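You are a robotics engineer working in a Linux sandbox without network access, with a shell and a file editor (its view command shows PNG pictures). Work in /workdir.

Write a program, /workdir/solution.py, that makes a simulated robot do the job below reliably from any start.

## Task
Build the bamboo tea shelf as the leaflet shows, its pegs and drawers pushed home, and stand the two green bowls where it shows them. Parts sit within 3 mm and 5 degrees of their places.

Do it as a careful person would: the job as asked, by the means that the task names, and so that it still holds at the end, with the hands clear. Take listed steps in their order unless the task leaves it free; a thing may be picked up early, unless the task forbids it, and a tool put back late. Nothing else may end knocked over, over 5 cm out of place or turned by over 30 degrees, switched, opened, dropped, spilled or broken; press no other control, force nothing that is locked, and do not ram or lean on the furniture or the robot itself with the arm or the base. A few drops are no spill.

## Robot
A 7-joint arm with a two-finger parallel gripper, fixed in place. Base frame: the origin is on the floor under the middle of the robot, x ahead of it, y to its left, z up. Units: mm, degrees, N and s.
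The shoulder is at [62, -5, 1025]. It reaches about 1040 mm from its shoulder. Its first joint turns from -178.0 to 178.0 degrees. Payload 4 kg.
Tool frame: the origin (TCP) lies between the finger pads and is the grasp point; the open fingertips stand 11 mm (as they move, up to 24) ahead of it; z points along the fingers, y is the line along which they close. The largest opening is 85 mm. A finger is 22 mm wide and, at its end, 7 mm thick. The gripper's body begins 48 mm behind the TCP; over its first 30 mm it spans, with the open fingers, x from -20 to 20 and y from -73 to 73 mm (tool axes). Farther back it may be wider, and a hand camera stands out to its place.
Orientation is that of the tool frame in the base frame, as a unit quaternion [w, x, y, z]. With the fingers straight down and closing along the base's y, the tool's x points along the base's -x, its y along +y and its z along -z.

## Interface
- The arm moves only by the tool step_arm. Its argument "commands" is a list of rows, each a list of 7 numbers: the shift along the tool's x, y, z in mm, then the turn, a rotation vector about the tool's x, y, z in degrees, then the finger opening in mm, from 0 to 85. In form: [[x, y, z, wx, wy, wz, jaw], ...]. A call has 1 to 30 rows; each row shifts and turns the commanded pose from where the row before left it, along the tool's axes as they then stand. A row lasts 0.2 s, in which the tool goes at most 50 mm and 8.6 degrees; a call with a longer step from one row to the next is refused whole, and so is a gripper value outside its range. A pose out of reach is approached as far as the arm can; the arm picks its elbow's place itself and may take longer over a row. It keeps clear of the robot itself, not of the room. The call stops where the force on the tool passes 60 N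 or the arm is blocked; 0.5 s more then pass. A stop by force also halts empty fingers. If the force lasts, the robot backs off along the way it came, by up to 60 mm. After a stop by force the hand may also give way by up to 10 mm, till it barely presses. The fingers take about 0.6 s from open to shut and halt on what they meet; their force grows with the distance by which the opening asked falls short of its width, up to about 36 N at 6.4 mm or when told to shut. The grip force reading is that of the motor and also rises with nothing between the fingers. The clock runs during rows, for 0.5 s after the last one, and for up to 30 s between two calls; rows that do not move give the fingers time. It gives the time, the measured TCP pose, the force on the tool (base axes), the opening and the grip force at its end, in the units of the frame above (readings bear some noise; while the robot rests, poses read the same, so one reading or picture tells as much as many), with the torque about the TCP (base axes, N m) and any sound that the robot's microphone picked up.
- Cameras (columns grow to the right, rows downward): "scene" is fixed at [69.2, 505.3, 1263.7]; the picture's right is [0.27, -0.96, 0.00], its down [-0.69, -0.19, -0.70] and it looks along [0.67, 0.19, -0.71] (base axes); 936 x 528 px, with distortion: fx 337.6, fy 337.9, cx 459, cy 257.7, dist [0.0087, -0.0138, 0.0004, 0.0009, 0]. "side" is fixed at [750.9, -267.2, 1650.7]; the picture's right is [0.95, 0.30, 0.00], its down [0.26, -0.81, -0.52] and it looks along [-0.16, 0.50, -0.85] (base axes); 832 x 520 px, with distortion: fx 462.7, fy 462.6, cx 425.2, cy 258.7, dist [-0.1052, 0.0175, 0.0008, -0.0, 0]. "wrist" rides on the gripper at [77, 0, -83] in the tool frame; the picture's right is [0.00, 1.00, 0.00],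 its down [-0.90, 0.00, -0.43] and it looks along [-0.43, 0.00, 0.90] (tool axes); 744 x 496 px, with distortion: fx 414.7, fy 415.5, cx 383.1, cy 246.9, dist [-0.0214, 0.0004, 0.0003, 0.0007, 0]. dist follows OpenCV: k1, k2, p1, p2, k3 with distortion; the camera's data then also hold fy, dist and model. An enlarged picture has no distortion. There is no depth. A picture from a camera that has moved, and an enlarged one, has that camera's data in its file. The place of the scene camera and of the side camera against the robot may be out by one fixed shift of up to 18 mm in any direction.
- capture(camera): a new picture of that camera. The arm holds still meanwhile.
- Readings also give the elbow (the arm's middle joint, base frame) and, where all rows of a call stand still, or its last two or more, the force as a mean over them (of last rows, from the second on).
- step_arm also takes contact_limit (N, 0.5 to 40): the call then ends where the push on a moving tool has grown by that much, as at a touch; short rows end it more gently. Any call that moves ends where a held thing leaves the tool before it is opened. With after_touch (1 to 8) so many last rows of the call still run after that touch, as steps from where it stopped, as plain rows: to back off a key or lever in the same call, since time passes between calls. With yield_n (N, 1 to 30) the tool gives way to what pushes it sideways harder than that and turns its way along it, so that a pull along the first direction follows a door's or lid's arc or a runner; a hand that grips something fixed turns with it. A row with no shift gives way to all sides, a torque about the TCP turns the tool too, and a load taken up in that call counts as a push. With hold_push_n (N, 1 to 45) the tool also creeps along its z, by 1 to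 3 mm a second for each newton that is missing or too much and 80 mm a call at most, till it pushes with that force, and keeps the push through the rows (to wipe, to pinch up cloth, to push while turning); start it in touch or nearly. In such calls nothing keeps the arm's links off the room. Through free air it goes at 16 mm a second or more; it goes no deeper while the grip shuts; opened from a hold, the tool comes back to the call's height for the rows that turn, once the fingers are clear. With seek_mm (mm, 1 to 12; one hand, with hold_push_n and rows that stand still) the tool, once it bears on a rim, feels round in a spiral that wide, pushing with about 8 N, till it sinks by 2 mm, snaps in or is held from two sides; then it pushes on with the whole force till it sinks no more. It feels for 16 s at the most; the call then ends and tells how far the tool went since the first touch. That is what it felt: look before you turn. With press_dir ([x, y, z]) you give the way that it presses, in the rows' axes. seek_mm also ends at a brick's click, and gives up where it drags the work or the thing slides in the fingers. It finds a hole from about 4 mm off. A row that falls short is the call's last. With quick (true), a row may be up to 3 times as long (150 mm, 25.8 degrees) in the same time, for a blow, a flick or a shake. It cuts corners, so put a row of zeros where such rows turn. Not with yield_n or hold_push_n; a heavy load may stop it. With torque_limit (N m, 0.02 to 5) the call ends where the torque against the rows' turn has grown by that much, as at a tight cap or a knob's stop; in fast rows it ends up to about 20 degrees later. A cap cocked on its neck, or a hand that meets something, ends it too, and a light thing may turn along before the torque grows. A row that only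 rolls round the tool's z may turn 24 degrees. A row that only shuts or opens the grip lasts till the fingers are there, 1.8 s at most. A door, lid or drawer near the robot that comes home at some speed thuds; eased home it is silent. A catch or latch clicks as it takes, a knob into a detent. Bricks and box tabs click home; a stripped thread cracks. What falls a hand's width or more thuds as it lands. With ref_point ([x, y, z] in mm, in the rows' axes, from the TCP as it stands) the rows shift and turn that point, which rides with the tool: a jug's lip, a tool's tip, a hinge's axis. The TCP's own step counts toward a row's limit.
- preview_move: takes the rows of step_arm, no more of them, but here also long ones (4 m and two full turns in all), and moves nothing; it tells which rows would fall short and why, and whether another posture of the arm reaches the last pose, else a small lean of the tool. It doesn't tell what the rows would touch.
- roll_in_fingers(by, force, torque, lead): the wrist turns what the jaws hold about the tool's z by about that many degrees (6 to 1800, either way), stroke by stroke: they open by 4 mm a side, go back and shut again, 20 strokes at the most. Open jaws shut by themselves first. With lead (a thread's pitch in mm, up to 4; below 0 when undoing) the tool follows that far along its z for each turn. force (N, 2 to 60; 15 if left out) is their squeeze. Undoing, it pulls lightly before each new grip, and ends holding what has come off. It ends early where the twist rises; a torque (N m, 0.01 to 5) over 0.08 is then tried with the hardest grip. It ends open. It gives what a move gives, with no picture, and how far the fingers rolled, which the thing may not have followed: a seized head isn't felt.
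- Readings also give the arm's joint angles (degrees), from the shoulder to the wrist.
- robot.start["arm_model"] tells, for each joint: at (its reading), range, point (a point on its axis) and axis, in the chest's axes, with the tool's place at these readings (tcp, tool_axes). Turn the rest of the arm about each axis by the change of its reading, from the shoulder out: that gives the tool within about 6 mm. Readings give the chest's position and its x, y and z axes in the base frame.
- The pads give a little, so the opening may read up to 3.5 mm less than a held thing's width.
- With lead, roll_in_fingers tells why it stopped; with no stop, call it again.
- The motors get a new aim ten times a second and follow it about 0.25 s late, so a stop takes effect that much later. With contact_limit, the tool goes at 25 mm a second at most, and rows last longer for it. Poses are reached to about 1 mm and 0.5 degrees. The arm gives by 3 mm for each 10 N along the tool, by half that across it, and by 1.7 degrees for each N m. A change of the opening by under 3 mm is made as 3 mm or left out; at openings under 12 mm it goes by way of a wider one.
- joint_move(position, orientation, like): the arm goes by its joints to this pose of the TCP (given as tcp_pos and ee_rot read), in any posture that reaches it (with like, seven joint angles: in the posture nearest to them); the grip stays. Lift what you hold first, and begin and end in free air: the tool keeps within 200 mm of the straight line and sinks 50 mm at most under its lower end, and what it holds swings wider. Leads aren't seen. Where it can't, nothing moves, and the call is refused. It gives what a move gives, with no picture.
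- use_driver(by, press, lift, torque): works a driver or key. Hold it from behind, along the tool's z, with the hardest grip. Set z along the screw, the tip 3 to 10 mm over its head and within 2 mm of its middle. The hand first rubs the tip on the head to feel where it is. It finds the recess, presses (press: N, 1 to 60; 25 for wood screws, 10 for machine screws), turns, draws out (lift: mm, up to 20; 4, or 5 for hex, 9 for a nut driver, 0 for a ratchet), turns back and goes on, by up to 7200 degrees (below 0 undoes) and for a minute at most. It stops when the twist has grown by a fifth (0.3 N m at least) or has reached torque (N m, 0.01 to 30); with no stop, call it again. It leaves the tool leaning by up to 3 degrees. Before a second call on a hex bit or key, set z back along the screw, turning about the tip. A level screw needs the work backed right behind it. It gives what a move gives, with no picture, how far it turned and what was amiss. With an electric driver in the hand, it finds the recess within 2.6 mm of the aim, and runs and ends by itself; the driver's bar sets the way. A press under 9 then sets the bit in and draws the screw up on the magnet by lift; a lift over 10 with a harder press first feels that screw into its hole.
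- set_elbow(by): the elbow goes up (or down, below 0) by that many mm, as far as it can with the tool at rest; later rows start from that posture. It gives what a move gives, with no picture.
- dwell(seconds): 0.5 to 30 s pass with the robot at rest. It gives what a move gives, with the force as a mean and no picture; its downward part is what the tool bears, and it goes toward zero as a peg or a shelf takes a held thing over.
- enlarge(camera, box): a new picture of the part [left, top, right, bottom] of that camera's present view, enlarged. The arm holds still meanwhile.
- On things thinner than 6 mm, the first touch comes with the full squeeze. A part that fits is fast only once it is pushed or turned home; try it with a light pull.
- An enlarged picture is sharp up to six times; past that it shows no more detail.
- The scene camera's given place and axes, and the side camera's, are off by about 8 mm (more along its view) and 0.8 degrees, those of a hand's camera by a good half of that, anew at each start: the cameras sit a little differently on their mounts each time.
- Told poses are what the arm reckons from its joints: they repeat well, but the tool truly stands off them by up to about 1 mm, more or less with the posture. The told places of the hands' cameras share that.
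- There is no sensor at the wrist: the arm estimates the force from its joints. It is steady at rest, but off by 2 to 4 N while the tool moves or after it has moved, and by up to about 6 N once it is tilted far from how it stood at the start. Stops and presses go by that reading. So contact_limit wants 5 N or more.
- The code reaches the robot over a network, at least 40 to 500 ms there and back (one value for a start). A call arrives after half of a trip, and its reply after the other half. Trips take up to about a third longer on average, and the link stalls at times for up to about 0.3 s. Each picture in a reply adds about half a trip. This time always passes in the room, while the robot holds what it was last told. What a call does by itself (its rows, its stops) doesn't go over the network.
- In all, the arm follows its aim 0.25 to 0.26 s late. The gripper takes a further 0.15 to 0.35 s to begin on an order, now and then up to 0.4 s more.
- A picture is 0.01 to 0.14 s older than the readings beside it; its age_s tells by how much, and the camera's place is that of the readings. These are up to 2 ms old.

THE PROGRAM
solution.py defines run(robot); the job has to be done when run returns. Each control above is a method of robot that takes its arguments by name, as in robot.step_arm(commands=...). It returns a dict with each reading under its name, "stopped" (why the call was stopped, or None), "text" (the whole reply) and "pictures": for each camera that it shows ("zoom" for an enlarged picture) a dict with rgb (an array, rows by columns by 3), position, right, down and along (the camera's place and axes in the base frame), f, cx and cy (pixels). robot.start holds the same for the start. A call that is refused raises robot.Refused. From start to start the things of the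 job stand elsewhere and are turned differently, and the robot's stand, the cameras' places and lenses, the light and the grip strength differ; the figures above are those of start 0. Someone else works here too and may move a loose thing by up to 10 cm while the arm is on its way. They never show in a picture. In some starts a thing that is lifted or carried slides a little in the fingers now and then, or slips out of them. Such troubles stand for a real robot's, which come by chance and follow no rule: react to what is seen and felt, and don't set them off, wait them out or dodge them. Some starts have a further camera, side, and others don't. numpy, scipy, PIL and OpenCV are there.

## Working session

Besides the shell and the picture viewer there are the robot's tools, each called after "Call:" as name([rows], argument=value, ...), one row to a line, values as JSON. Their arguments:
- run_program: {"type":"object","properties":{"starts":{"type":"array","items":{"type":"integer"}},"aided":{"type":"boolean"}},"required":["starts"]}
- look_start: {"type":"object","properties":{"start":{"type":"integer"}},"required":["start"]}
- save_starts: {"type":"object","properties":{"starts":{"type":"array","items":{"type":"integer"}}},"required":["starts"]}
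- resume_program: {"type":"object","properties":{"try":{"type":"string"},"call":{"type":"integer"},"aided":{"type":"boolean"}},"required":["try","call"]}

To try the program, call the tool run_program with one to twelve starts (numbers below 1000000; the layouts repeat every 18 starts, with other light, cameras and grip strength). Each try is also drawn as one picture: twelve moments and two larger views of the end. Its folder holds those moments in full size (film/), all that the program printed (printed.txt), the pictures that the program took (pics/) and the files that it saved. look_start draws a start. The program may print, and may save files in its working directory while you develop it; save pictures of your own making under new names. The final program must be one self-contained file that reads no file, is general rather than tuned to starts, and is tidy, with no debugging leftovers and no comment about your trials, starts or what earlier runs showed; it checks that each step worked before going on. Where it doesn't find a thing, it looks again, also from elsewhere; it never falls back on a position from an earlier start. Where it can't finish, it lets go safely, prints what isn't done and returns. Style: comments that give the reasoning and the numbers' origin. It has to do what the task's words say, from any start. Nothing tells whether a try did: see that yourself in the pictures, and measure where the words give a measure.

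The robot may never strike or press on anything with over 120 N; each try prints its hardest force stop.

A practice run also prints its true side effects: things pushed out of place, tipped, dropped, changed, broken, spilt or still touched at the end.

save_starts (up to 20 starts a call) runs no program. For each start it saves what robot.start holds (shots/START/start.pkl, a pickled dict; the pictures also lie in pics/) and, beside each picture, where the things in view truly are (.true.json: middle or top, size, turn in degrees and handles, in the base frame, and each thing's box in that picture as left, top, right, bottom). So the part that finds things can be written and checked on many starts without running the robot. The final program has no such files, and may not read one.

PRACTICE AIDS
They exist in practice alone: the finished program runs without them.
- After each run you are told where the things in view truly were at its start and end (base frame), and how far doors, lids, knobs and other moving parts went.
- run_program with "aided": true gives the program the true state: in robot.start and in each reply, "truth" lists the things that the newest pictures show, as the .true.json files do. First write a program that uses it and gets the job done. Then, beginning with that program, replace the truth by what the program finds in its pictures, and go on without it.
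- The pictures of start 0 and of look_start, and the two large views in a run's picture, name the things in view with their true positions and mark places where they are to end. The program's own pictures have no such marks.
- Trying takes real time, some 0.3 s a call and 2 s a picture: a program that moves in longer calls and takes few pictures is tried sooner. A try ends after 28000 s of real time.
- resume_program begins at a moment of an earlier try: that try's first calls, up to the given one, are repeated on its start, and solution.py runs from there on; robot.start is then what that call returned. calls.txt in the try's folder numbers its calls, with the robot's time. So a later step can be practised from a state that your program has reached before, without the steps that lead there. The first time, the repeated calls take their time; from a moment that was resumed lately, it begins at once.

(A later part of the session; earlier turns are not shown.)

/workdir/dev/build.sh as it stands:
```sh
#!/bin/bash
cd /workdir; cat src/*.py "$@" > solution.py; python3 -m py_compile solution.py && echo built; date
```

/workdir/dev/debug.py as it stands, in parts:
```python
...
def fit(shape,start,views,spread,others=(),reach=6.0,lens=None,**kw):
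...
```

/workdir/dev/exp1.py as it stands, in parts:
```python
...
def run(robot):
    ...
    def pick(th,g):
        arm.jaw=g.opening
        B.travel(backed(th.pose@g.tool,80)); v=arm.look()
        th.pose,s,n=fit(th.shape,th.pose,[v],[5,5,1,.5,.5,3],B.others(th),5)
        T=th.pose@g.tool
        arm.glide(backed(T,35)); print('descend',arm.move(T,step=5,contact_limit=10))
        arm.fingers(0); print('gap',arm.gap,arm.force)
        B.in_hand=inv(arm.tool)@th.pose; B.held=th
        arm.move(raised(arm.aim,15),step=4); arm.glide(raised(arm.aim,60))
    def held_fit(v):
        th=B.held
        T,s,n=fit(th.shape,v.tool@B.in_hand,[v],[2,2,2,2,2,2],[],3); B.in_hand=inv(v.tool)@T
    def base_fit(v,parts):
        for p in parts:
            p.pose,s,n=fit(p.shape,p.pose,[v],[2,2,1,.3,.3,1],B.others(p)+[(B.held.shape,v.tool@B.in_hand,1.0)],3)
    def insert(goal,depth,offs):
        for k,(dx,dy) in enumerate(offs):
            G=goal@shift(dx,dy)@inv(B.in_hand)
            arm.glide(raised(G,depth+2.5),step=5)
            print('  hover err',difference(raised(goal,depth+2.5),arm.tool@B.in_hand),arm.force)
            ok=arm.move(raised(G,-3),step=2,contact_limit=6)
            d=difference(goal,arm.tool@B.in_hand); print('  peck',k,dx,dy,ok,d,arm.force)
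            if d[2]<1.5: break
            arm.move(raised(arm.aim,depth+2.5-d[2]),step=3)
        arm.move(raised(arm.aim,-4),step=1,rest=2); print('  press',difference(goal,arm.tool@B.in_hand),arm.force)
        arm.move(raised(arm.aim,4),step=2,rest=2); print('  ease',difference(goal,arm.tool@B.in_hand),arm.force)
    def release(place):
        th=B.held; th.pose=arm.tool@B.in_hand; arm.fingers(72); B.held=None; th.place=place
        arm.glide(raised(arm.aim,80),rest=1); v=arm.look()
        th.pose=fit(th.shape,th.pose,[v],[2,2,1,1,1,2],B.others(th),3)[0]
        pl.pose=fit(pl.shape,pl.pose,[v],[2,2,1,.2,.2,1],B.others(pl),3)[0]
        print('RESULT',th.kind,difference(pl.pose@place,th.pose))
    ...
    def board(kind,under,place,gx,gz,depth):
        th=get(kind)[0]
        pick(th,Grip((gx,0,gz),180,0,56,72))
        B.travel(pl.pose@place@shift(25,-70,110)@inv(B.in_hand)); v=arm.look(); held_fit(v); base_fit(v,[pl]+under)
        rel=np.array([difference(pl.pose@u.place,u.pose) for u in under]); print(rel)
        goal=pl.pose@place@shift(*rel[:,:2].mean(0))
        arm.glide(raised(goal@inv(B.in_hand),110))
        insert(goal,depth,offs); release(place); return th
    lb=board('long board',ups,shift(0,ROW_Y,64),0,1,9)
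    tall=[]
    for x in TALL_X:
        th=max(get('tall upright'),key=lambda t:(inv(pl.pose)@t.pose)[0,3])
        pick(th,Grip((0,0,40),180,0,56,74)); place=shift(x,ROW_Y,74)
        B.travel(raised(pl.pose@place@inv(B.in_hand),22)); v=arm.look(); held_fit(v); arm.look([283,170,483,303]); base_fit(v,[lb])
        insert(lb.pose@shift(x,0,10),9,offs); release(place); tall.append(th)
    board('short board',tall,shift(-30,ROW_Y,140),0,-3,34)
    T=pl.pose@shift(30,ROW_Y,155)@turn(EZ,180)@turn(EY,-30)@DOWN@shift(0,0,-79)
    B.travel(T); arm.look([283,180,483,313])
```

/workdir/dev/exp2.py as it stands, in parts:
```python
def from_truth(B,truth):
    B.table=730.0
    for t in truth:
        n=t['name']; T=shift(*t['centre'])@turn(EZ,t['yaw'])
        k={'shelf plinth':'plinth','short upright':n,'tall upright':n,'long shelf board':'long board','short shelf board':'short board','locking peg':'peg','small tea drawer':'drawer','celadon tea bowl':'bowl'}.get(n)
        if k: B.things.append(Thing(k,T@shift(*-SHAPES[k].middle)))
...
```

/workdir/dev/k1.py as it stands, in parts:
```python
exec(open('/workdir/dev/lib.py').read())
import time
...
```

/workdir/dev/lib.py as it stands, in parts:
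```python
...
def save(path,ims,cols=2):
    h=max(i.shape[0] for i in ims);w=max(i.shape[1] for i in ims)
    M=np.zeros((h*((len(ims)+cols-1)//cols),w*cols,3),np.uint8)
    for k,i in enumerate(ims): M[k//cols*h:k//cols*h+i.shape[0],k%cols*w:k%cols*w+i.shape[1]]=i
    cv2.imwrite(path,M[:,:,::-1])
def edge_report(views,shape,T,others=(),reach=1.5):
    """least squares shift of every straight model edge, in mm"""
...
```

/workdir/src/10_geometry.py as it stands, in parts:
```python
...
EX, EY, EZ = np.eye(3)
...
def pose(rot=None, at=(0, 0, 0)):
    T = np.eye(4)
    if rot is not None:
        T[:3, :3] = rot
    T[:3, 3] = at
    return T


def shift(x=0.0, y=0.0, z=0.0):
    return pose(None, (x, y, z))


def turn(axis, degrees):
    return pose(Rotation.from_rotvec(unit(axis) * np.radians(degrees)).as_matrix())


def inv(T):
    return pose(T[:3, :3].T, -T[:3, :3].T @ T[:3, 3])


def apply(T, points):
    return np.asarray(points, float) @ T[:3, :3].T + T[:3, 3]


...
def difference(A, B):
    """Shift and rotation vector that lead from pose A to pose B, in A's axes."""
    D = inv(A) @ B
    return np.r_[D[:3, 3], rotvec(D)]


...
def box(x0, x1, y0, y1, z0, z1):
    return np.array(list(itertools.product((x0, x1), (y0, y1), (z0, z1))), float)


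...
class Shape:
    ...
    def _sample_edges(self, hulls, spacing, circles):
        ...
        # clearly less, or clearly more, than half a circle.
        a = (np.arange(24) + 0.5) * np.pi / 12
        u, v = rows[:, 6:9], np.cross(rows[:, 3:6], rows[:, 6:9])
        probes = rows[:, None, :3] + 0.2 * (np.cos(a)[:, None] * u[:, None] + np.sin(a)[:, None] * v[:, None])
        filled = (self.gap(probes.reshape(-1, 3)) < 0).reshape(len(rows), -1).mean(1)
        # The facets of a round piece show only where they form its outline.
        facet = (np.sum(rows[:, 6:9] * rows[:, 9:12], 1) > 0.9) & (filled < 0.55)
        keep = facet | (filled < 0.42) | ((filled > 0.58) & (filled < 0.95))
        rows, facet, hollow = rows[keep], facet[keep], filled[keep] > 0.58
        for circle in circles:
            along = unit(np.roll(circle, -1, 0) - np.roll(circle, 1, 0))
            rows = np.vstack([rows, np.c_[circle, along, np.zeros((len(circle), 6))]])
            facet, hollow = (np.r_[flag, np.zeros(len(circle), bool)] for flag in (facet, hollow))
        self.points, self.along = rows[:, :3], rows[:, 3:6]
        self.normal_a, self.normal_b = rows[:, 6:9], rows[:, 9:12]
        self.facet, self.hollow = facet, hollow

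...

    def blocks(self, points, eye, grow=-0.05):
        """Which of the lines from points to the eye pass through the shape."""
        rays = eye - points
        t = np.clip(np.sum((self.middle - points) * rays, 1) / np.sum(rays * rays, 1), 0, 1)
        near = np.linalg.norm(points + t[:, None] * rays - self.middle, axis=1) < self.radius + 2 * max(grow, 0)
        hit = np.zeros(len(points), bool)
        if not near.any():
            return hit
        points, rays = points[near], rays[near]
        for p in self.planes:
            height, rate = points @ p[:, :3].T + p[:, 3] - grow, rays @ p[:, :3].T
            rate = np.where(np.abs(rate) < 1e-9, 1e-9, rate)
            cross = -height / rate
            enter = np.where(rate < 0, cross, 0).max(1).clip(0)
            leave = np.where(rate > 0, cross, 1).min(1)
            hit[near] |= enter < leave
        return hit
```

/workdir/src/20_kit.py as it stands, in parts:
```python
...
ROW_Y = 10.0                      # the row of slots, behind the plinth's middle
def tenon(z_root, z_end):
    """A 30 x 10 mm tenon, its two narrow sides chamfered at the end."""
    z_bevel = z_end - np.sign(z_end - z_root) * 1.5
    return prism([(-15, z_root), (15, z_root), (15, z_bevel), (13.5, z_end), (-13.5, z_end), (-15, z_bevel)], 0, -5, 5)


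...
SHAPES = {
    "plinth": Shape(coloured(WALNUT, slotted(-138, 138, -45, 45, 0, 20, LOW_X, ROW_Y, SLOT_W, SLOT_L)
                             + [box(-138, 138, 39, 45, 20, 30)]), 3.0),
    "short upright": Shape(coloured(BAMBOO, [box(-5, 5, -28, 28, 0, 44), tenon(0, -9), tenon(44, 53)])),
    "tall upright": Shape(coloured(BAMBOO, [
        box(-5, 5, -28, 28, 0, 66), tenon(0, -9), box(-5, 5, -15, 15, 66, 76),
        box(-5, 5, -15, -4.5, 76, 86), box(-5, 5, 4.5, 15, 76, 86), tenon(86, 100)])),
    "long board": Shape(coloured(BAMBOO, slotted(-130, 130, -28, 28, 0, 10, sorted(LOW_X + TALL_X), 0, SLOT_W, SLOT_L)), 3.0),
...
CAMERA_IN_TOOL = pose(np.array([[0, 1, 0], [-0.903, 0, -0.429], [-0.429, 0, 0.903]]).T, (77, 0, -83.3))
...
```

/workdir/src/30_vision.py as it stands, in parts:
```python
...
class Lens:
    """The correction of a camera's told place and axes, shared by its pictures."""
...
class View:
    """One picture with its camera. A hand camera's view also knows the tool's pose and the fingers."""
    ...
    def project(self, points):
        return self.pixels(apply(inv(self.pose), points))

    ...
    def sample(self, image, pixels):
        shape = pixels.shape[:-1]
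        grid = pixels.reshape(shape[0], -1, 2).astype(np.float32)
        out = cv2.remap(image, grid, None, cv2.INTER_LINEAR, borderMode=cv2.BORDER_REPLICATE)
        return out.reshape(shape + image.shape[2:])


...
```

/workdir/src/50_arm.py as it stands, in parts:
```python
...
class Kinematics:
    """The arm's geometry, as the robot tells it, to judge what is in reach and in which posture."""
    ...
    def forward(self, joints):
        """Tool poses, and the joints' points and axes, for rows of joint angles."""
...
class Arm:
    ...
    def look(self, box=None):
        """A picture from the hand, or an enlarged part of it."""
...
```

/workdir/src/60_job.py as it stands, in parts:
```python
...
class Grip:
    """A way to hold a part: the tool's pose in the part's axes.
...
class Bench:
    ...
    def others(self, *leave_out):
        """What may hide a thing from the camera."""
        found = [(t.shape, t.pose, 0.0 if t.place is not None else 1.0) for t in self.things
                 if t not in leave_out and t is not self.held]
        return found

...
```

View /tmp/a.png

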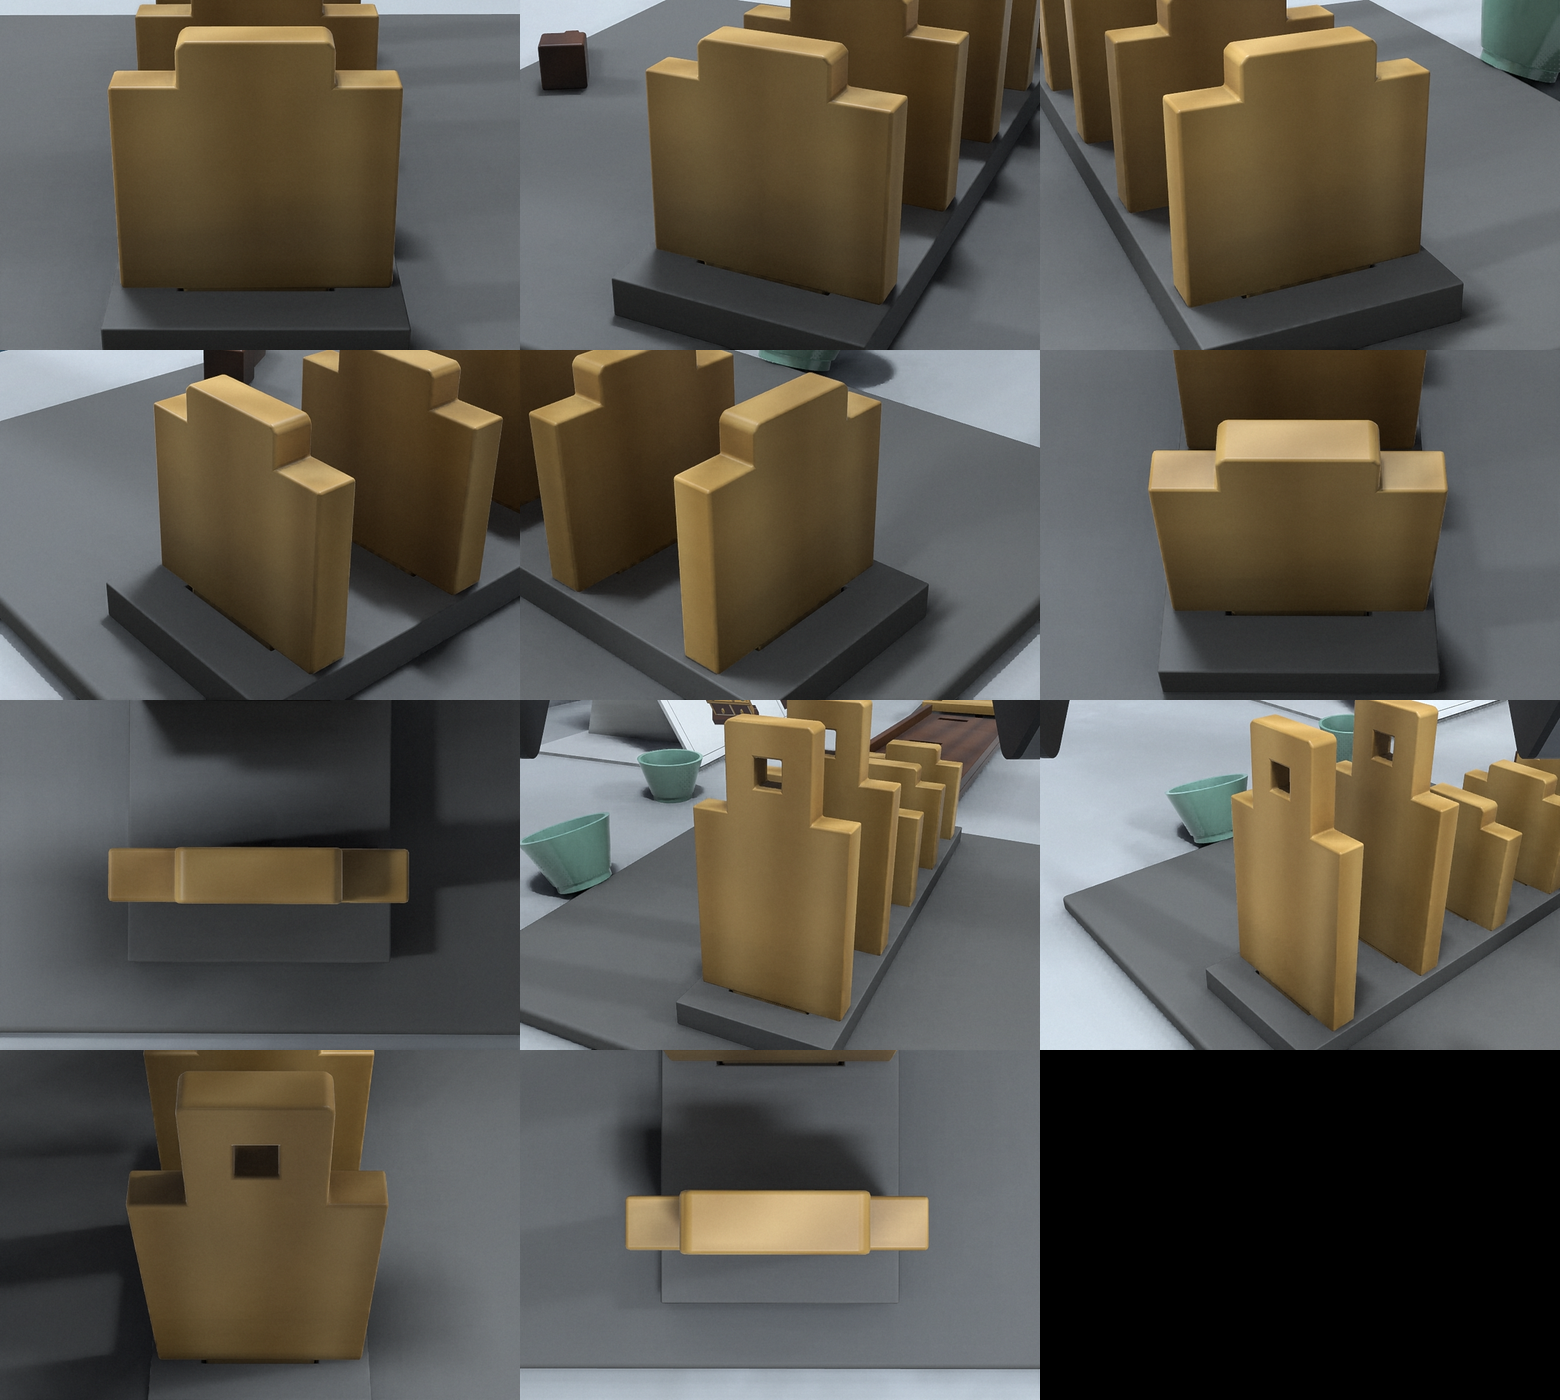

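```bash
cd /workdir && cat >> dev/lib.py <<'EOF'
import json
def loadp(path,lens,gap=None):
    d=json.load(open(path+'.json')); d['rgb']=cv2.imread(path+'.png')[:,:,::-1]
    v=View(d,lens,gap=gap)
    if 'wrist' in path or 'zoom' in path: v.tool=v.told@inv(CAMERA_IN_TOOL)
    return v
def rectify(v,T,u0,u1,w0,w1,s=8,grid=5):
    """plane z=0 of T, x right, y up"""
    U,W=np.meshgrid(np.arange(u0,u1,1/s),np.arange(w1,w0,-1/s))
    P=apply(T,np.c_[U.ravel(),W.ravel(),np.zeros(U.size)])
    im=v.sample(v.rgb,v.project(P).reshape(U.shape+(2,))).copy()
    for u in range(int(np.ceil(u0/grid))*grid,int(u1),grid):
        for w in range(int(np.ceil(w0/grid))*grid,int(w1),grid):
            c=(int((u-u0)*s),int((w1-w)*s)); cv2.circle(im,c,1,(255,0,0) if (u%10==0 and w%10==0) else (0,0,255),-1)
    for w in range(int(np.ceil(w0/10))*10,int(w1),10): cv2.putText(im,str(w),(0,int((w1-w)*s)+4),0,0.45,(255,255,255))
    return im
EOF
cat > dev/m6.py <<'EOF'
exec(open('/workdir/dev/lib.py').read())
D='/workdir/runs/007_start1/pics/'
print(json.load(open(D+'030_zoom.json')))
L=Lens(); L.fix=pickle.load(open('/workdir/runs/007_start1/fix.pkl','rb'))
S=[loadp(D+n+'_zoom',L) for n in '030 034 040 047 053 059 065'.split()]
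Tl=[loadp(D+n+'_zoom',L) for n in '071 075 081 086'.split()]
T0=shift(488,178,748)@turn(EZ,-90)
T,s,n=fit(SHAPES['short upright'],T0,S,[3,3,3,1,1,2],reach=3); print(T[:3,3],difference(T0,T),s,n)
edge_report(S,SHAPES['short upright'],T)
for v in S: print(difference(T,fit(SHAPES['short upright'],T,[v],[3,3,3,.1,.1,.1],reach=2)[0]))
face=lambda T,sg:T@shift(5*sg)@pose(np.array([[0,sg,0],[0,0,1],[sg,0,0]]).T)
T1=shift(488,362,748)@turn(EZ,-90)
save('/tmp/a.png',[rectify(S[0],face(T,1),-35,35,-5,110),rectify(Tl[0],face(T1,-1),-35,35,-5,110),rectify(Tl[2],face(T1,-1),-35,35,-5,110)],3)
EOF
python3 dev/m6.py
```

```text
{'position': [487.4, -13.1, 861.0], 'right': [-1.0, -0.0013, 0.0059], 'down': [0.0049, 0.4148, 0.9099], 'along': [-0.0038, 0.9099, -0.4147], 'f': 1504.1, 'cx': 377.9, 'cy': 278.8, 'age_s': 0.11}
[487.98 178.06 747.46] [-0.06 -0.02 -0.54  0.3   0.47  0.49] 0.8186922060766183 1211
along x: y= -28.00-0.23 z=   0.00+1.15 views 2 rms 0.12
along x: y= -28.00+0.03 z=  44.00-0.08 views 7 rms 0.22
along x: y= -15.00+0.06 z=  44.00+0.36 views 2 rms 0.03
along x: y= -15.00+0.07 z=  51.50-0.13 views 5 rms 0.30
along x: y= -13.50-0.74 z=  53.00+0.25 views 7 rms 0.40
along x: y=  13.50+0.46 z=  53.00+0.22 views 7 rms 0.31
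along x: y=  15.00+0.08 z=  44.00+0.09 views 2 rms 0.02
along x: y=  15.00+0.07 z=  51.50+0.26 views 5 rms 0.24
along x: y=  28.00-0.39 z=   0.00+0.21 views 2 rms 0.01
along x: y=  28.00-0.06 z=  44.00+0.19 views 7 rms 0.25
along y: x=  -5.00+0.06 z=  44.00-0.01 views 7 rms 0.19
along y: x=  -5.00-0.00 z=  53.00+0.01 views 7 rms 0.19
along y: x=   5.00+0.62 z=  -9.00-0.92 views 1 rms 0.03
along y: x=   5.00-0.04 z=   0.00-0.09 views 6 rms 0.13
along y: x=   5.00-0.02 z=  44.00+0.10 views 7 rms 0.22
along y: x=   5.00-0.01 z=  53.00+0.18 views 7 rms 0.23
along z: x=  -5.00+0.85 y= -28.00-0.15 views 2 rms 0.05
along z: x=  -5.00+0.39 y= -15.00-0.09 views 2 rms 0.03
along z: x=  -5.00+0.15 y=  15.00-0.46 views 2 rms 0.01
along z: x=  -5.00+0.34 y=  28.00-0.33 views 2 rms 0.01
along z: x=   5.00+0.24 y= -28.00+0.34 views 6 rms 0.15
along z: x=   5.00-0.26 y= -15.00+0.00 views 6 rms 0.24
along z: x=   5.00+0.06 y=  15.00-0.23 views 6 rms 0.34
along z: x=   5.00+0.26 y=  28.00-0.25 views 6 rms 0.19
[-0.55 -0.05 -0.12  0.09 -0.1   0.03]
[-0.73 -0.47 -0.34  0.06 -0.08  0.06]
[-0.11  0.01 -0.22  0.17 -0.14 -0.04]
[-0.86 -1.51 -0.89 -0.01 -0.12 -0.27]
[-0.63  1.32 -0.06  0.05 -0.31  0.21]
[-0.56  0.15 -0.76 -0.02 -0.15  0.04]
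[ 0.11  0.3   0.11 -0.02 -0.02  0.09]
```

View /tmp/a.png

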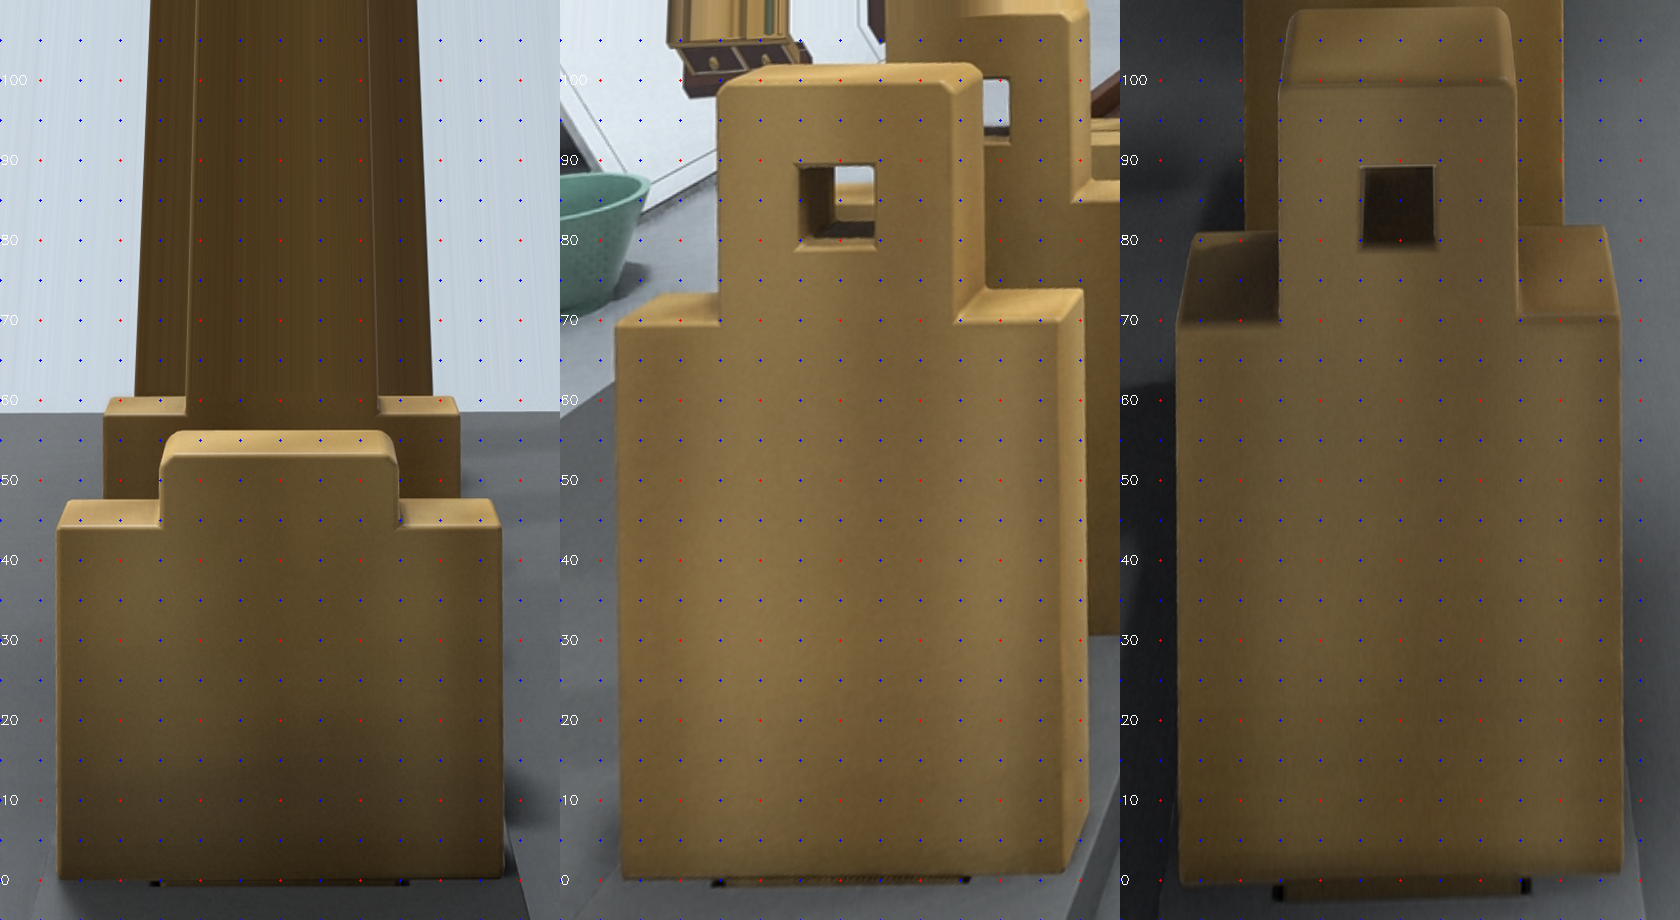

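```bash
cd /workdir && python3 - <<'EOF'
import re
p='src/20_kit.py'; s=open(p).read()
s=s.replace("""box(-5, 5, -28, 28, 0, 66), tenon(0, -9), box(-5, 5, -15, 15, 66, 76),
        box(-5, 5, -15, -4.5, 76, 86), box(-5, 5, 4.5, 15, 76, 86), tenon(86, 100)])),""","""box(-5, 5, -28, 28, 0, 70), tenon(0, -9), box(-5, 5, -15, 15, 70, 79.5),
        box(-5, 5, -15, -4.7, 79.5, 89.3), box(-5, 5, 4.7, 15, 79.5, 89.3), tenon(89.3, 100)])),""")
open(p,'w').write(s)
p='src/10_geometry.py'; s=open(p).read()
s=s.replace("""        rows, facet, hollow = rows[keep], facet[keep], filled[keep] > 0.58
""","""        rows, facet, hollow = rows[keep], facet[keep], filled[keep] > 0.58
        # Sharp edges are eased by about half a millimetre, so they show a little inside the corner.
        rows[:, :3] -= 0.12 * (rows[:, 6:9] + rows[:, 9:12]) * ~(facet | hollow)[:, None]
""")
open(p,'w').write(s)
EOF
cat > /tmp/t.py <<'EOF'
exec(open('/workdir/dev/lib.py').read())
st=pickle.load(open('/workdir/shots/1/start.pkl','rb'))
K=Kinematics(st); print(K.limits.T); T,p,a=K.forward(np.zeros(7)); print(T[0],p[0],a[0],sep='\n')
import json,glob
for s in range(18):
    d={}
    for f in glob.glob(f'/workdir/shots/{s}/pics/*.true.json'):
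        j=json.load(open(f))
        for t in (j if isinstance(j,list) else j.get('things',j.get('truth'))): d[(t['name'],tuple(t['centre']))]=t
    g=lambda n:[t for t in d.values() if t['name']==n]
    P=lambda t:shift(*t['centre'])@turn(EZ,t['yaw'])
    out=[s]
    for m,ns in (('second shelf parts board',['long shelf board','short shelf board']),('first shelf parts board',['tall upright'])):
        if g(m):
            for n in ns:
                for t in g(n): out.append(np.round(difference(P(g(m)[0]),P(t))[[0,1,5]]))
    pl=g('shelf plinth')[0]; out+= [pl['centre'][:2],pl['yaw']]
    print(*out)
print(g('shelf leaflet'),g('first shelf parts board'),g('second shelf parts board'))
EOF
python3 /tmp/t.py
```

```text
[[-175. -126. -175.    2. -175. -117. -175.]
 [ 175.  126.  175.  145.  175.  117.  175.]]
[[  -1.      0.      0.     60.05]
 [  -0.     -1.     -0.      1.38]
 [   0.     -0.      1.   2069.3 ]
 [   0.      0.      0.      1.  ]]
[[  60.      0.1   896.3 ]
 [  59.99   -5.31 1024.7 ]
 [  60.03  -11.68 1235.05]
 [  60.     -5.25 1445.42]
 [  60.      1.13 1653.88]
 [  59.95    1.21 1759.8 ]
 [  60.      1.37 1927.3 ]]
[[ 0.  0.  1.]
 [ 0.  1.  0.]
 [-0.  0. -1.]
 [-0.  1.  0.]
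 [-0. -0. -1.]
 [-0.  1.  0.]
 [-0.  0. -1.]]
0 [-92.  -1.  90.] [ -4. -45.  90.] [503.0, 373.0] -25.0
1 [-91.   0.  90.] [ -3. -45.  90.] [520.0, -42.0] -91.0
2 [-92.  10.   0.] [-46.  10.   0.] [467.0, -209.0] -100.0
3 [-92.   0.  90.] [ -4. -45.  90.] [534.0, 334.0] -44.0
4 [-91.  -1.  90.] [ -4. -45.  90.] [462.0, -124.0] -58.0
5 [-92.  -0.  90.] [ -4. -45.  90.] [463.0, -236.0] -88.0
6 [-92.  10.   0.] [-46.   9.   0.] [532.0, 415.0] -40.0
7 [-91.  -1.  90.] [ -4. -46.  90.] [510.0, -244.0] -90.0
8 [516.0, 343.0] -42.0
9 [-92.  10.   0.] [-46.  10.   0.] [518.0, -85.0] -90.0
10 [-92.  10.   0.] [-46.  10.   0.] [518.0, -192.0] -81.0
11 [-92.   0.  90.] [ -3. -45.  90.] [519.0, -74.0] -87.0
12 [-92.   0.  90.] [ -4. -45.  90.] [471.0, -197.0] -77.0
13 [-92.  10.   0.] [-46.  10.   0.] [462.0, -223.0] -76.0
14 [-92.  10.   0.] [-46.  10.   0.] [511.0, -201.0] -91.0
15 [-92.  10.   0.] [-45.  10.   0.] [490.0, 309.0] -43.0
16 [-92.  10.   0.] [-46.  10.   0.] [467.0, -57.0] -89.0
17 [-92.  10.   0.] [-46.   9.   0.] [456.0, 409.0] -38.0
[] [{'name': 'first shelf parts board', 'centre': [218.0, 600.0, 739.0], 'size': [260.0, 290.0, 18.0], 'yaw': -45.0, 'tilt': 0, 'foot_top_z': [730.0, 748.0], 'box': [455, 231, 727, 507]}] []
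```

```bash
cd /workdir && python3 - <<'EOF'
s=open('dev/exp1.py').read()
s=s.replace("if d[2]<1.5: break","if d[2]<4: break")
s=s.replace("th.pose,s,n=fit(th.shape,th.pose,[v],[5,5,1,.5,.5,3],B.others(th),5)","th.pose,s,n=fit(th.shape,th.pose,[v],[5,5,.3,.5,.5,3],B.others(th),5)")
s=s.replace("T,s,n=fit(th.shape,v.tool@B.in_hand,[v],[2,2,2,2,2,2],[],3)","T,s,n=fit(th.shape,v.tool@B.in_hand,[v],[2,2,.5,2,2,2],[],3)")
s=s.replace("[2,2,1,.3,.3,1]","[2,2,.3,.3,.3,1]").replace("[2,2,1,.2,.2,1]","[2,2,.2,.2,.2,1]").replace("[2,2,1,1,1,2]","[2,2,.5,1,1,2]")
s=s.replace("arm.look([283,170,483,303]); ","").replace("Grip((0,0,40),180","Grip((0,0,46),180")
s=s[:s.index("    board('short board'")]
s+='''    sb=board('short board',tall,shift(-30,ROW_Y,144),0,-3,30)
    print('CALL',robot.n)
    pickle.dump((arm.lens.fix,[(t.kind,t.pose,t.place) for t in B.things]),open('state.pkl','wb'))
'''
open('dev/exp1.py','w').write(s)
EOF
dev/build.sh dev/debug.py dev/exp1.py
```

```text
built
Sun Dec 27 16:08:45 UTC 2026
```

Call:
run_program(starts=[1], aided=true)

```text
start 1: the program ran to its end; ended at 341 s after 214 calls; force stops 0; side effects: none; picture: runs/008_start1/film.png
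truly, at the start (base frame, mm): shelf plinth middle [520.0, -42.0, 745.0], turned -91.0 degrees; short upright middle [488.0, 270.0, 770.0], turned -90.0 degrees; short upright middle [488.0, 224.0, 770.0], turned -90.0 degrees; short upright middle [488.0, 178.0, 770.0], turned -90.0 degrees; tall upright middle [488.0, 362.0, 793.0], turned -90.0 degrees; tall upright middle [488.0, 316.0, 793.0], turned -90.0 degrees; long shelf board middle [448.0, -254.0, 751.0], turned 4.0 degrees; short shelf board middle [409.0, -345.0, 751.0], turned 4.0 degrees; locking peg middle [350.0, 288.0, 746.0], turned 122.0 degrees; small tea drawer middle [390.0, -481.0, 759.0], turned 92.0 degrees; locking peg middle [352.0, 124.0, 743.0], turned 71.0 degrees; small tea drawer middle [596.0, -454.0, 759.0], turned 101.0 degrees; celadon tea bowl middle [639.0, 299.0, 750.0], turned -14.0 degrees; celadon tea bowl middle [683.0, 143.0, 746.0], turned 22.0 degrees; second shelf parts board middle [454.0, -345.0, 738.0], turned -86.0 degrees; shelf leaflet middle [805.0, -125.0, 863.0], turned -87.0 degrees
truly, at the end (base frame, mm): shelf plinth middle [519.0, -44.0, 745.0], turned -91.0 degrees; short upright middle [527.0, -159.0, 772.0], turned -91.0 degrees; short upright middle [529.0, -44.0, 772.0], turned -91.0 degrees; short upright middle [532.0, 71.0, 772.0], turned -91.0 degrees; tall upright middle [537.0, -12.0, 818.0], turned 22.0 degrees; tall upright middle [607.0, 112.0, 740.0], turned -90.0 degrees; long shelf board middle [530.0, -39.0, 808.0], turned -91.0 degrees; short shelf board middle [528.0, -10.0, 828.0], turned -91.0 degrees; locking peg middle [350.0, 288.0, 746.0], turned 122.0 degrees; small tea drawer middle [390.0, -481.0, 759.0], turned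 92.0 degrees; locking peg middle [352.0, 124.0, 743.0], turned 71.0 degrees; small tea drawer middle [596.0, -454.0, 759.0], turned 101.0 degrees; celadon tea bowl middle [639.0, 299.0, 750.0], turned -14.0 degrees; celadon tea bowl middle [683.0, 143.0, 746.0], turned 22.0 degrees; shelf leaflet middle [805.0, -125.0, 863.0], turned -87.0 degrees; first shelf parts board middle [478.0, 270.0, 739.0], turned -90.0 degrees
0.57 -0.04  0.09 -0.04  0.09] [-0.1  0.  -0.1]
  peck 3 1.4 0 False [ 1.83  0.6   8.55  0.09 -0.04  0.09] [-0.4 -0.4  0.7]
  hover err [-0.86 -0.07 -0.54  0.01 -0.12  0.09] [ 0.6 -0.8 -0.8]
  peck 4 -1.4 0 False [-0.57  0.44  8.45  0.09 -0.04  0.09] [-0.1 -0.1  0.2]
  hover err [ 0.44  0.15 -0.04  0.09 -0.04  0.09] [-0.3 -0.5 -1.3]
  peck 5 0 0 False [ 0.73  0.57  8.65  0.09 -0.04  0.09] [-0.4 -0.5 -0.5]
  hover err [ 1.12  1.07 -0.04  0.09 -0.04  0.09] [-0.6 -0.5 -1. ]
  peck 6 0.4 0.7 False [ 0.82  0.77  8.45  0.09 -0.04  0.09] [-0.5 -0.6 -0.5]
  hover err [ 0.35 -0.25 -0.34  0.09 -0.04  0.09] [-0.2 -0.8 -1.9]
  peck 7 -0.4 -0.7 False [ 0.26 -0.74  8.45  0.09 -0.04  0.09] [-0.4 -0.8 -0.4]
  hover err [ 1.85 -0.11  0.26  0.09 -0.04  0.09] [-0.3 -0.5 -1.5]
  peck 8 2 0 False [ 1.83  0.4   8.25  0.09 -0.04  0.09] [-0.8 -0.6 -0.2]
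  hover err [-2.14 -0.51 -0.14  0.09 -0.04  0.09] [-0.9 -1.3 -1.3]
  peck 9 -2 0 False [-1.76  0.31  8.45  0.09 -0.04  0.09] [-1.  -0.9  0.5]
  press [-1.97  0.5   8.25  0.09 -0.04  0.09] [-0.6 -1.2  2.8]
  ease [-1.95 -0.29 11.45  0.09 -0.04  0.09] [-0.6 -1.  -0.2]
   fit033 tall_upright at [526.9 -72.3 824.6] moved [ 0.  0.  0.  0.  0. -0.] share 0.00 n 0 pic 194
   fit034 plinth at [518.9 -44.7 735.4] moved [0. 0. 0. 0. 0. 0.] share 0.00 n 0 pic 194
RESULT tall upright [-2.7  -1.2  15.29  0.13 -0.03  0.26]
   fit035 short_board at [ 410.3 -345.3  746. ] moved [ 1.24 -0.35  0.   -0.   -0.    0.16] share 0.83 n 1 pic 197
descend True
gap 56.0 [-0.1 -0.5 -0.7]
   fit036 short_board at [458.1 -37.9 989.9] moved [ 0.  0.  0. -0.  0. -0.] share 0.00 n 0 pic 206
   fit037 plinth at [518.9 -44.7 735.4] moved [0. 0. 0. 0. 0. 0.] share 0.00 n 0 pic 206
   fit038 tall_upright at [529.9  47.7 824.4] moved [ 0.  0.  0.  0. -0. -0.] share 0.00 n 0 pic 206
   fit039 tall_upright at [526.9 -72.3 824.6] moved [ 0.  0.  0.  0.  0. -0.] share 0.00 n 0 pic 206
[[-2.73 -1.48 14.99  0.04  0.05 -0.08]
 [-2.7  -1.2  15.29  0.13 -0.03  0.26]]
  hover err [ 0.51  0.56  0.73 -0.09  0.12  0.15] [ 0.5 -0.9  0. ]
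  peck 0 0 0 True [ 0.53 -0.14 -3.07 -0.09  0.12  0.15] [-0.1 -1.4 -0.7]
  press [ 0.42  0.25 -6.97 -0.09  0.12  0.15] [-0.7 -1.  -1.2]
  ease [ 0.32  0.25 -2.97 -0.09  0.12  0.15] [-0.3 -1.3 -1.2]
   fit040 short_board at [528.6 -12.6 876.4] moved [ 0.  0.  0.  0.  0. -0.] share 0.00 n 0 pic 214
   fit041 plinth at [518.9 -44.7 735.4] moved [0. 0. 0. 0. 0. 0.] share 0.00 n 0 pic 214
RESULT short board [-2.4  -1.08 -2.97 -0.09  0.12  0.15]
CALL 214
```

```bash
cd /workdir && sed -i 's/def blocks(self, points, eye, grow=-0.05)/def blocks(self, points, eye, grow=-0.2)/' src/10_geometry.py && cat > /tmp/t.py <<'EOF'
exec(open('/workdir/dev/lib.py').read())
D='/workdir/runs/007_start1/pics/'
L=Lens(); L.fix=pickle.load(open('/workdir/runs/007_start1/fix.pkl','rb'))
import os
W=sorted(f[:-4] for f in os.listdir(D) if f.endswith('wrist.png'))[6:]
T0=shift(488,178,748)@turn(EZ,-90);T1=shift(488,362,748)@turn(EZ,-90)
for k,w in enumerate(W):
    v=loadp(D+w,L,85); sh,T=(SHAPES['short upright'],T0) if k<7 else (SHAPES['tall upright'],T1)
    F,s,n=fit(sh,T,[v],[3,3,3,.5,.5,2],reach=3); print(w,difference(T,F),round(s,2),n)
EOF
python3 /tmp/t.py; dev/build.sh dev/debug.py dev/exp1.py
```

```text
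029_wrist [ 0.63  0.1  -0.65  0.43 -0.3   0.4 ] 0.86 149
033_wrist [ 0.05  0.09 -0.71  0.43  0.14  0.25] 0.87 180
039_wrist [ 1.01 -0.23 -0.44  0.28 -0.22  0.94] 0.87 180
046_wrist [-0.   -0.15 -0.81  0.42  0.24  0.02] 0.87 176
052_wrist [ 0.27  0.56 -0.21  0.36 -0.45  0.65] 0.89 176
058_wrist [-0.03  0.45 -1.02  0.42 -0.23  0.53] 0.85 147
064_wrist [0.37 0.25 0.6  0.02 0.03 0.74] 1.0 55
070_wrist [ 0.49 -0.16 -0.26 -0.56 -0.25 -0.31] 0.91 272
074_wrist [ 0.59  0.01 -0.99 -0.33 -0.49  0.06] 0.9 261
080_wrist [-0.35 -0.19 -0.65 -0.22  0.21  0.33] 0.91 203
085_wrist [ 0.07  0.02 -0.95  0.01  0.07  0.62] 1.0 51
built
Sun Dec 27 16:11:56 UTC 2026
```

Call:
run_program(starts=[1], aided=true)

```text
start 1: the program ran to its end; ended at 284 s after 160 calls; force stops 0; side effects: none; picture: runs/009_start1/film.png
truly, at the start (base frame, mm): shelf plinth middle [520.0, -42.0, 745.0], turned -91.0 degrees; short upright middle [488.0, 270.0, 770.0], turned -90.0 degrees; short upright middle [488.0, 224.0, 770.0], turned -90.0 degrees; short upright middle [488.0, 178.0, 770.0], turned -90.0 degrees; tall upright middle [488.0, 362.0, 793.0], turned -90.0 degrees; tall upright middle [488.0, 316.0, 793.0], turned -90.0 degrees; long shelf board middle [448.0, -254.0, 751.0], turned 4.0 degrees; short shelf board middle [409.0, -345.0, 751.0], turned 4.0 degrees; locking peg middle [350.0, 288.0, 746.0], turned 122.0 degrees; small tea drawer middle [390.0, -481.0, 759.0], turned 92.0 degrees; locking peg middle [352.0, 124.0, 743.0], turned 71.0 degrees; small tea drawer middle [596.0, -454.0, 759.0], turned 101.0 degrees; celadon tea bowl middle [639.0, 299.0, 750.0], turned -14.0 degrees; celadon tea bowl middle [683.0, 143.0, 746.0], turned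 22.0 degrees; second shelf parts board middle [454.0, -345.0, 738.0], turned -86.0 degrees; shelf leaflet middle [805.0, -125.0, 863.0], turned -87.0 degrees
truly, at the end (base frame, mm): shelf plinth middle [520.0, -42.0, 745.0], turned -91.0 degrees; short upright middle [527.0, -157.0, 772.0], turned -91.0 degrees; short upright middle [530.0, -42.0, 772.0], turned -91.0 degrees; short upright middle [533.0, 73.0, 772.0], turned -91.0 degrees; tall upright middle [529.0, -62.0, 850.0], turned -91.0 degrees; tall upright middle [531.0, -3.0, 809.0], turned -55.0 degrees; long shelf board middle [530.0, -42.0, 799.0], turned -91.0 degrees; short shelf board middle [531.0, 2.0, 861.0], turned -91.0 degrees; locking peg middle [350.0, 288.0, 746.0], turned 122.0 degrees; small tea drawer middle [390.0, -481.0, 759.0], turned 92.0 degrees; locking peg middle [352.0, 124.0, 743.0], turned 71.0 degrees; small tea drawer middle [596.0, -454.0, 759.0], turned 101.0 degrees; celadon tea bowl middle [639.0, 299.0, 750.0], turned -14.0 degrees; celadon tea bowl middle [683.0, 143.0, 746.0], turned 22.0 degrees; shelf leaflet middle [805.0, -125.0, 863.0], turned -87.0 degrees; first shelf parts board middle [478.0, 270.0, 739.0], turned -90.0 degrees
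e [ 0.35  1.17 -1.39  0.2   0.2   0.26] [0.2 1.7 2.6]
   fit028 tall_upright at [532.5  47.6 802.9] moved [-0.32 -0.85 -0.18 -0.11 -0.8  -0.17] share 0.98 n 167 pic 119
   fit029 plinth at [520.4 -42.  730.1] moved [-0.35  1.12  0.01 -0.01  0.03  0.03] share 1.00 n 87 pic 119
RESULT tall upright [-0.08  0.81 -1.53 -0.13 -0.43 -0.06]
   fit030 tall_upright at [488.5 362.6 747.4] moved [-0.61  0.55 -0.14  0.12  0.39 -0.  ] share 0.84 n 201 pic 123
descend True
gap 56.0 [ 0.2 -0.4  1.4]
   fit031 tall_upright at [528.6 -73.1 825.8] moved [ 1.26  0.1  -0.44  0.18 -0.66  0.54] share 1.00 n 151 pic 132
   fit032 long_board at [529.3 -42.5 794.2] moved [ 0.29 -1.09  0.26  0.02 -0.23 -0.02] share 0.98 n 93 pic 132
  hover err [-0.03  0.31  0.36  0.08 -0.09  0.1 ] [ 0.5 -0.7  0.2]
  peck 0 0 0 True [ 0.27  0.42 -1.24  0.08 -0.09  0.1 ] [ 1.3 -0.4  2.4]
  press [ 0.26  0.72 -1.34  0.08 -0.09  0.1 ] [-0.2 -0.1  9.6]
  ease [ 0.26  0.92 -1.24  0.08 -0.09  0.1 ] [ 1.4 -0.2  2.6]
   fit033 tall_upright at [529.2 -72.2 802.7] moved [-0.54 -0.34 -0.18 -0.14 -0.42 -0.1 ] share 0.96 n 169 pic 139
   fit034 plinth at [519.5 -42.9 730.1] moved [ 0.9  -0.85  0.04 -0.03 -0.07  0.02] share 0.99 n 162 pic 139
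RESULT tall upright [-1.02  0.47 -1.42 -0.24 -0.5  -0.19]
   fit035 short_board at [ 407.9 -345.2  746.1] moved [-1.15 -0.08  0.1   0.11 -0.01  0.54] share 0.98 n 220 pic 143
descend True
gap 56.0 [ 0.9 -0.6  0.5]
   fit036 short_board at [457.8 -38.3 984.2] moved [ 0.96  0.28 -0.56  0.88  0.09 -0.01] share 0.99 n 133 pic 152
   fit037 plinth at [519.3 -42.9 730.1] moved [-0.   -0.18 -0.    0.01  0.   -0.01] share 1.00 n 4 pic 152
   fit038 tall_upright at [532.9  47.3 802.9] moved [ 0.31  0.37 -0.    0.   -0.   -0.03] share 0.12 n 26 pic 152
   fit039 tall_upright at [529.2 -71.8 802.6] moved [-0.44 -0.06 -0.04 -0.1   0.21  0.28] share 0.96 n 108 pic 152
[[-0.58  2.22 -1.46 -0.12 -0.36 -0.11]
 [-1.46  0.62 -1.46 -0.36 -0.29  0.1 ]]
  hover err [ 0.2   0.21 -0.78  0.36 -0.05 -0.24] [-0.3 -0.7 -0.3]
  peck 0 0 0 True [ 0.71 -0.14 -2.47  0.2  -0.37 -0.24] [ 0.  -0.2  3. ]
  press [-0.08  0.18 -6.87  0.36 -0.37 -0.24] [ 0.3 -0.7  3.3]
  ease [ 0.51  0.1  -3.77  0.36 -0.05 -0.24] [ 0.9 -1.  -1. ]
   fit040 short_board at [528.  -15.3 870.5] moved [ 2.43 -2.73  0.11  0.01 -0.89  0.54] share 0.46 n 151 pic 160
   fit041 plinth at [519.7 -42.9 730.1] moved [ 0.    0.33 -0.   -0.    0.    0.1 ] share 0.00 n 0 pic 160
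RESULT short board [ 1.93 -1.5  -3.68  0.37 -0.94  0.19]
CALL 160
```

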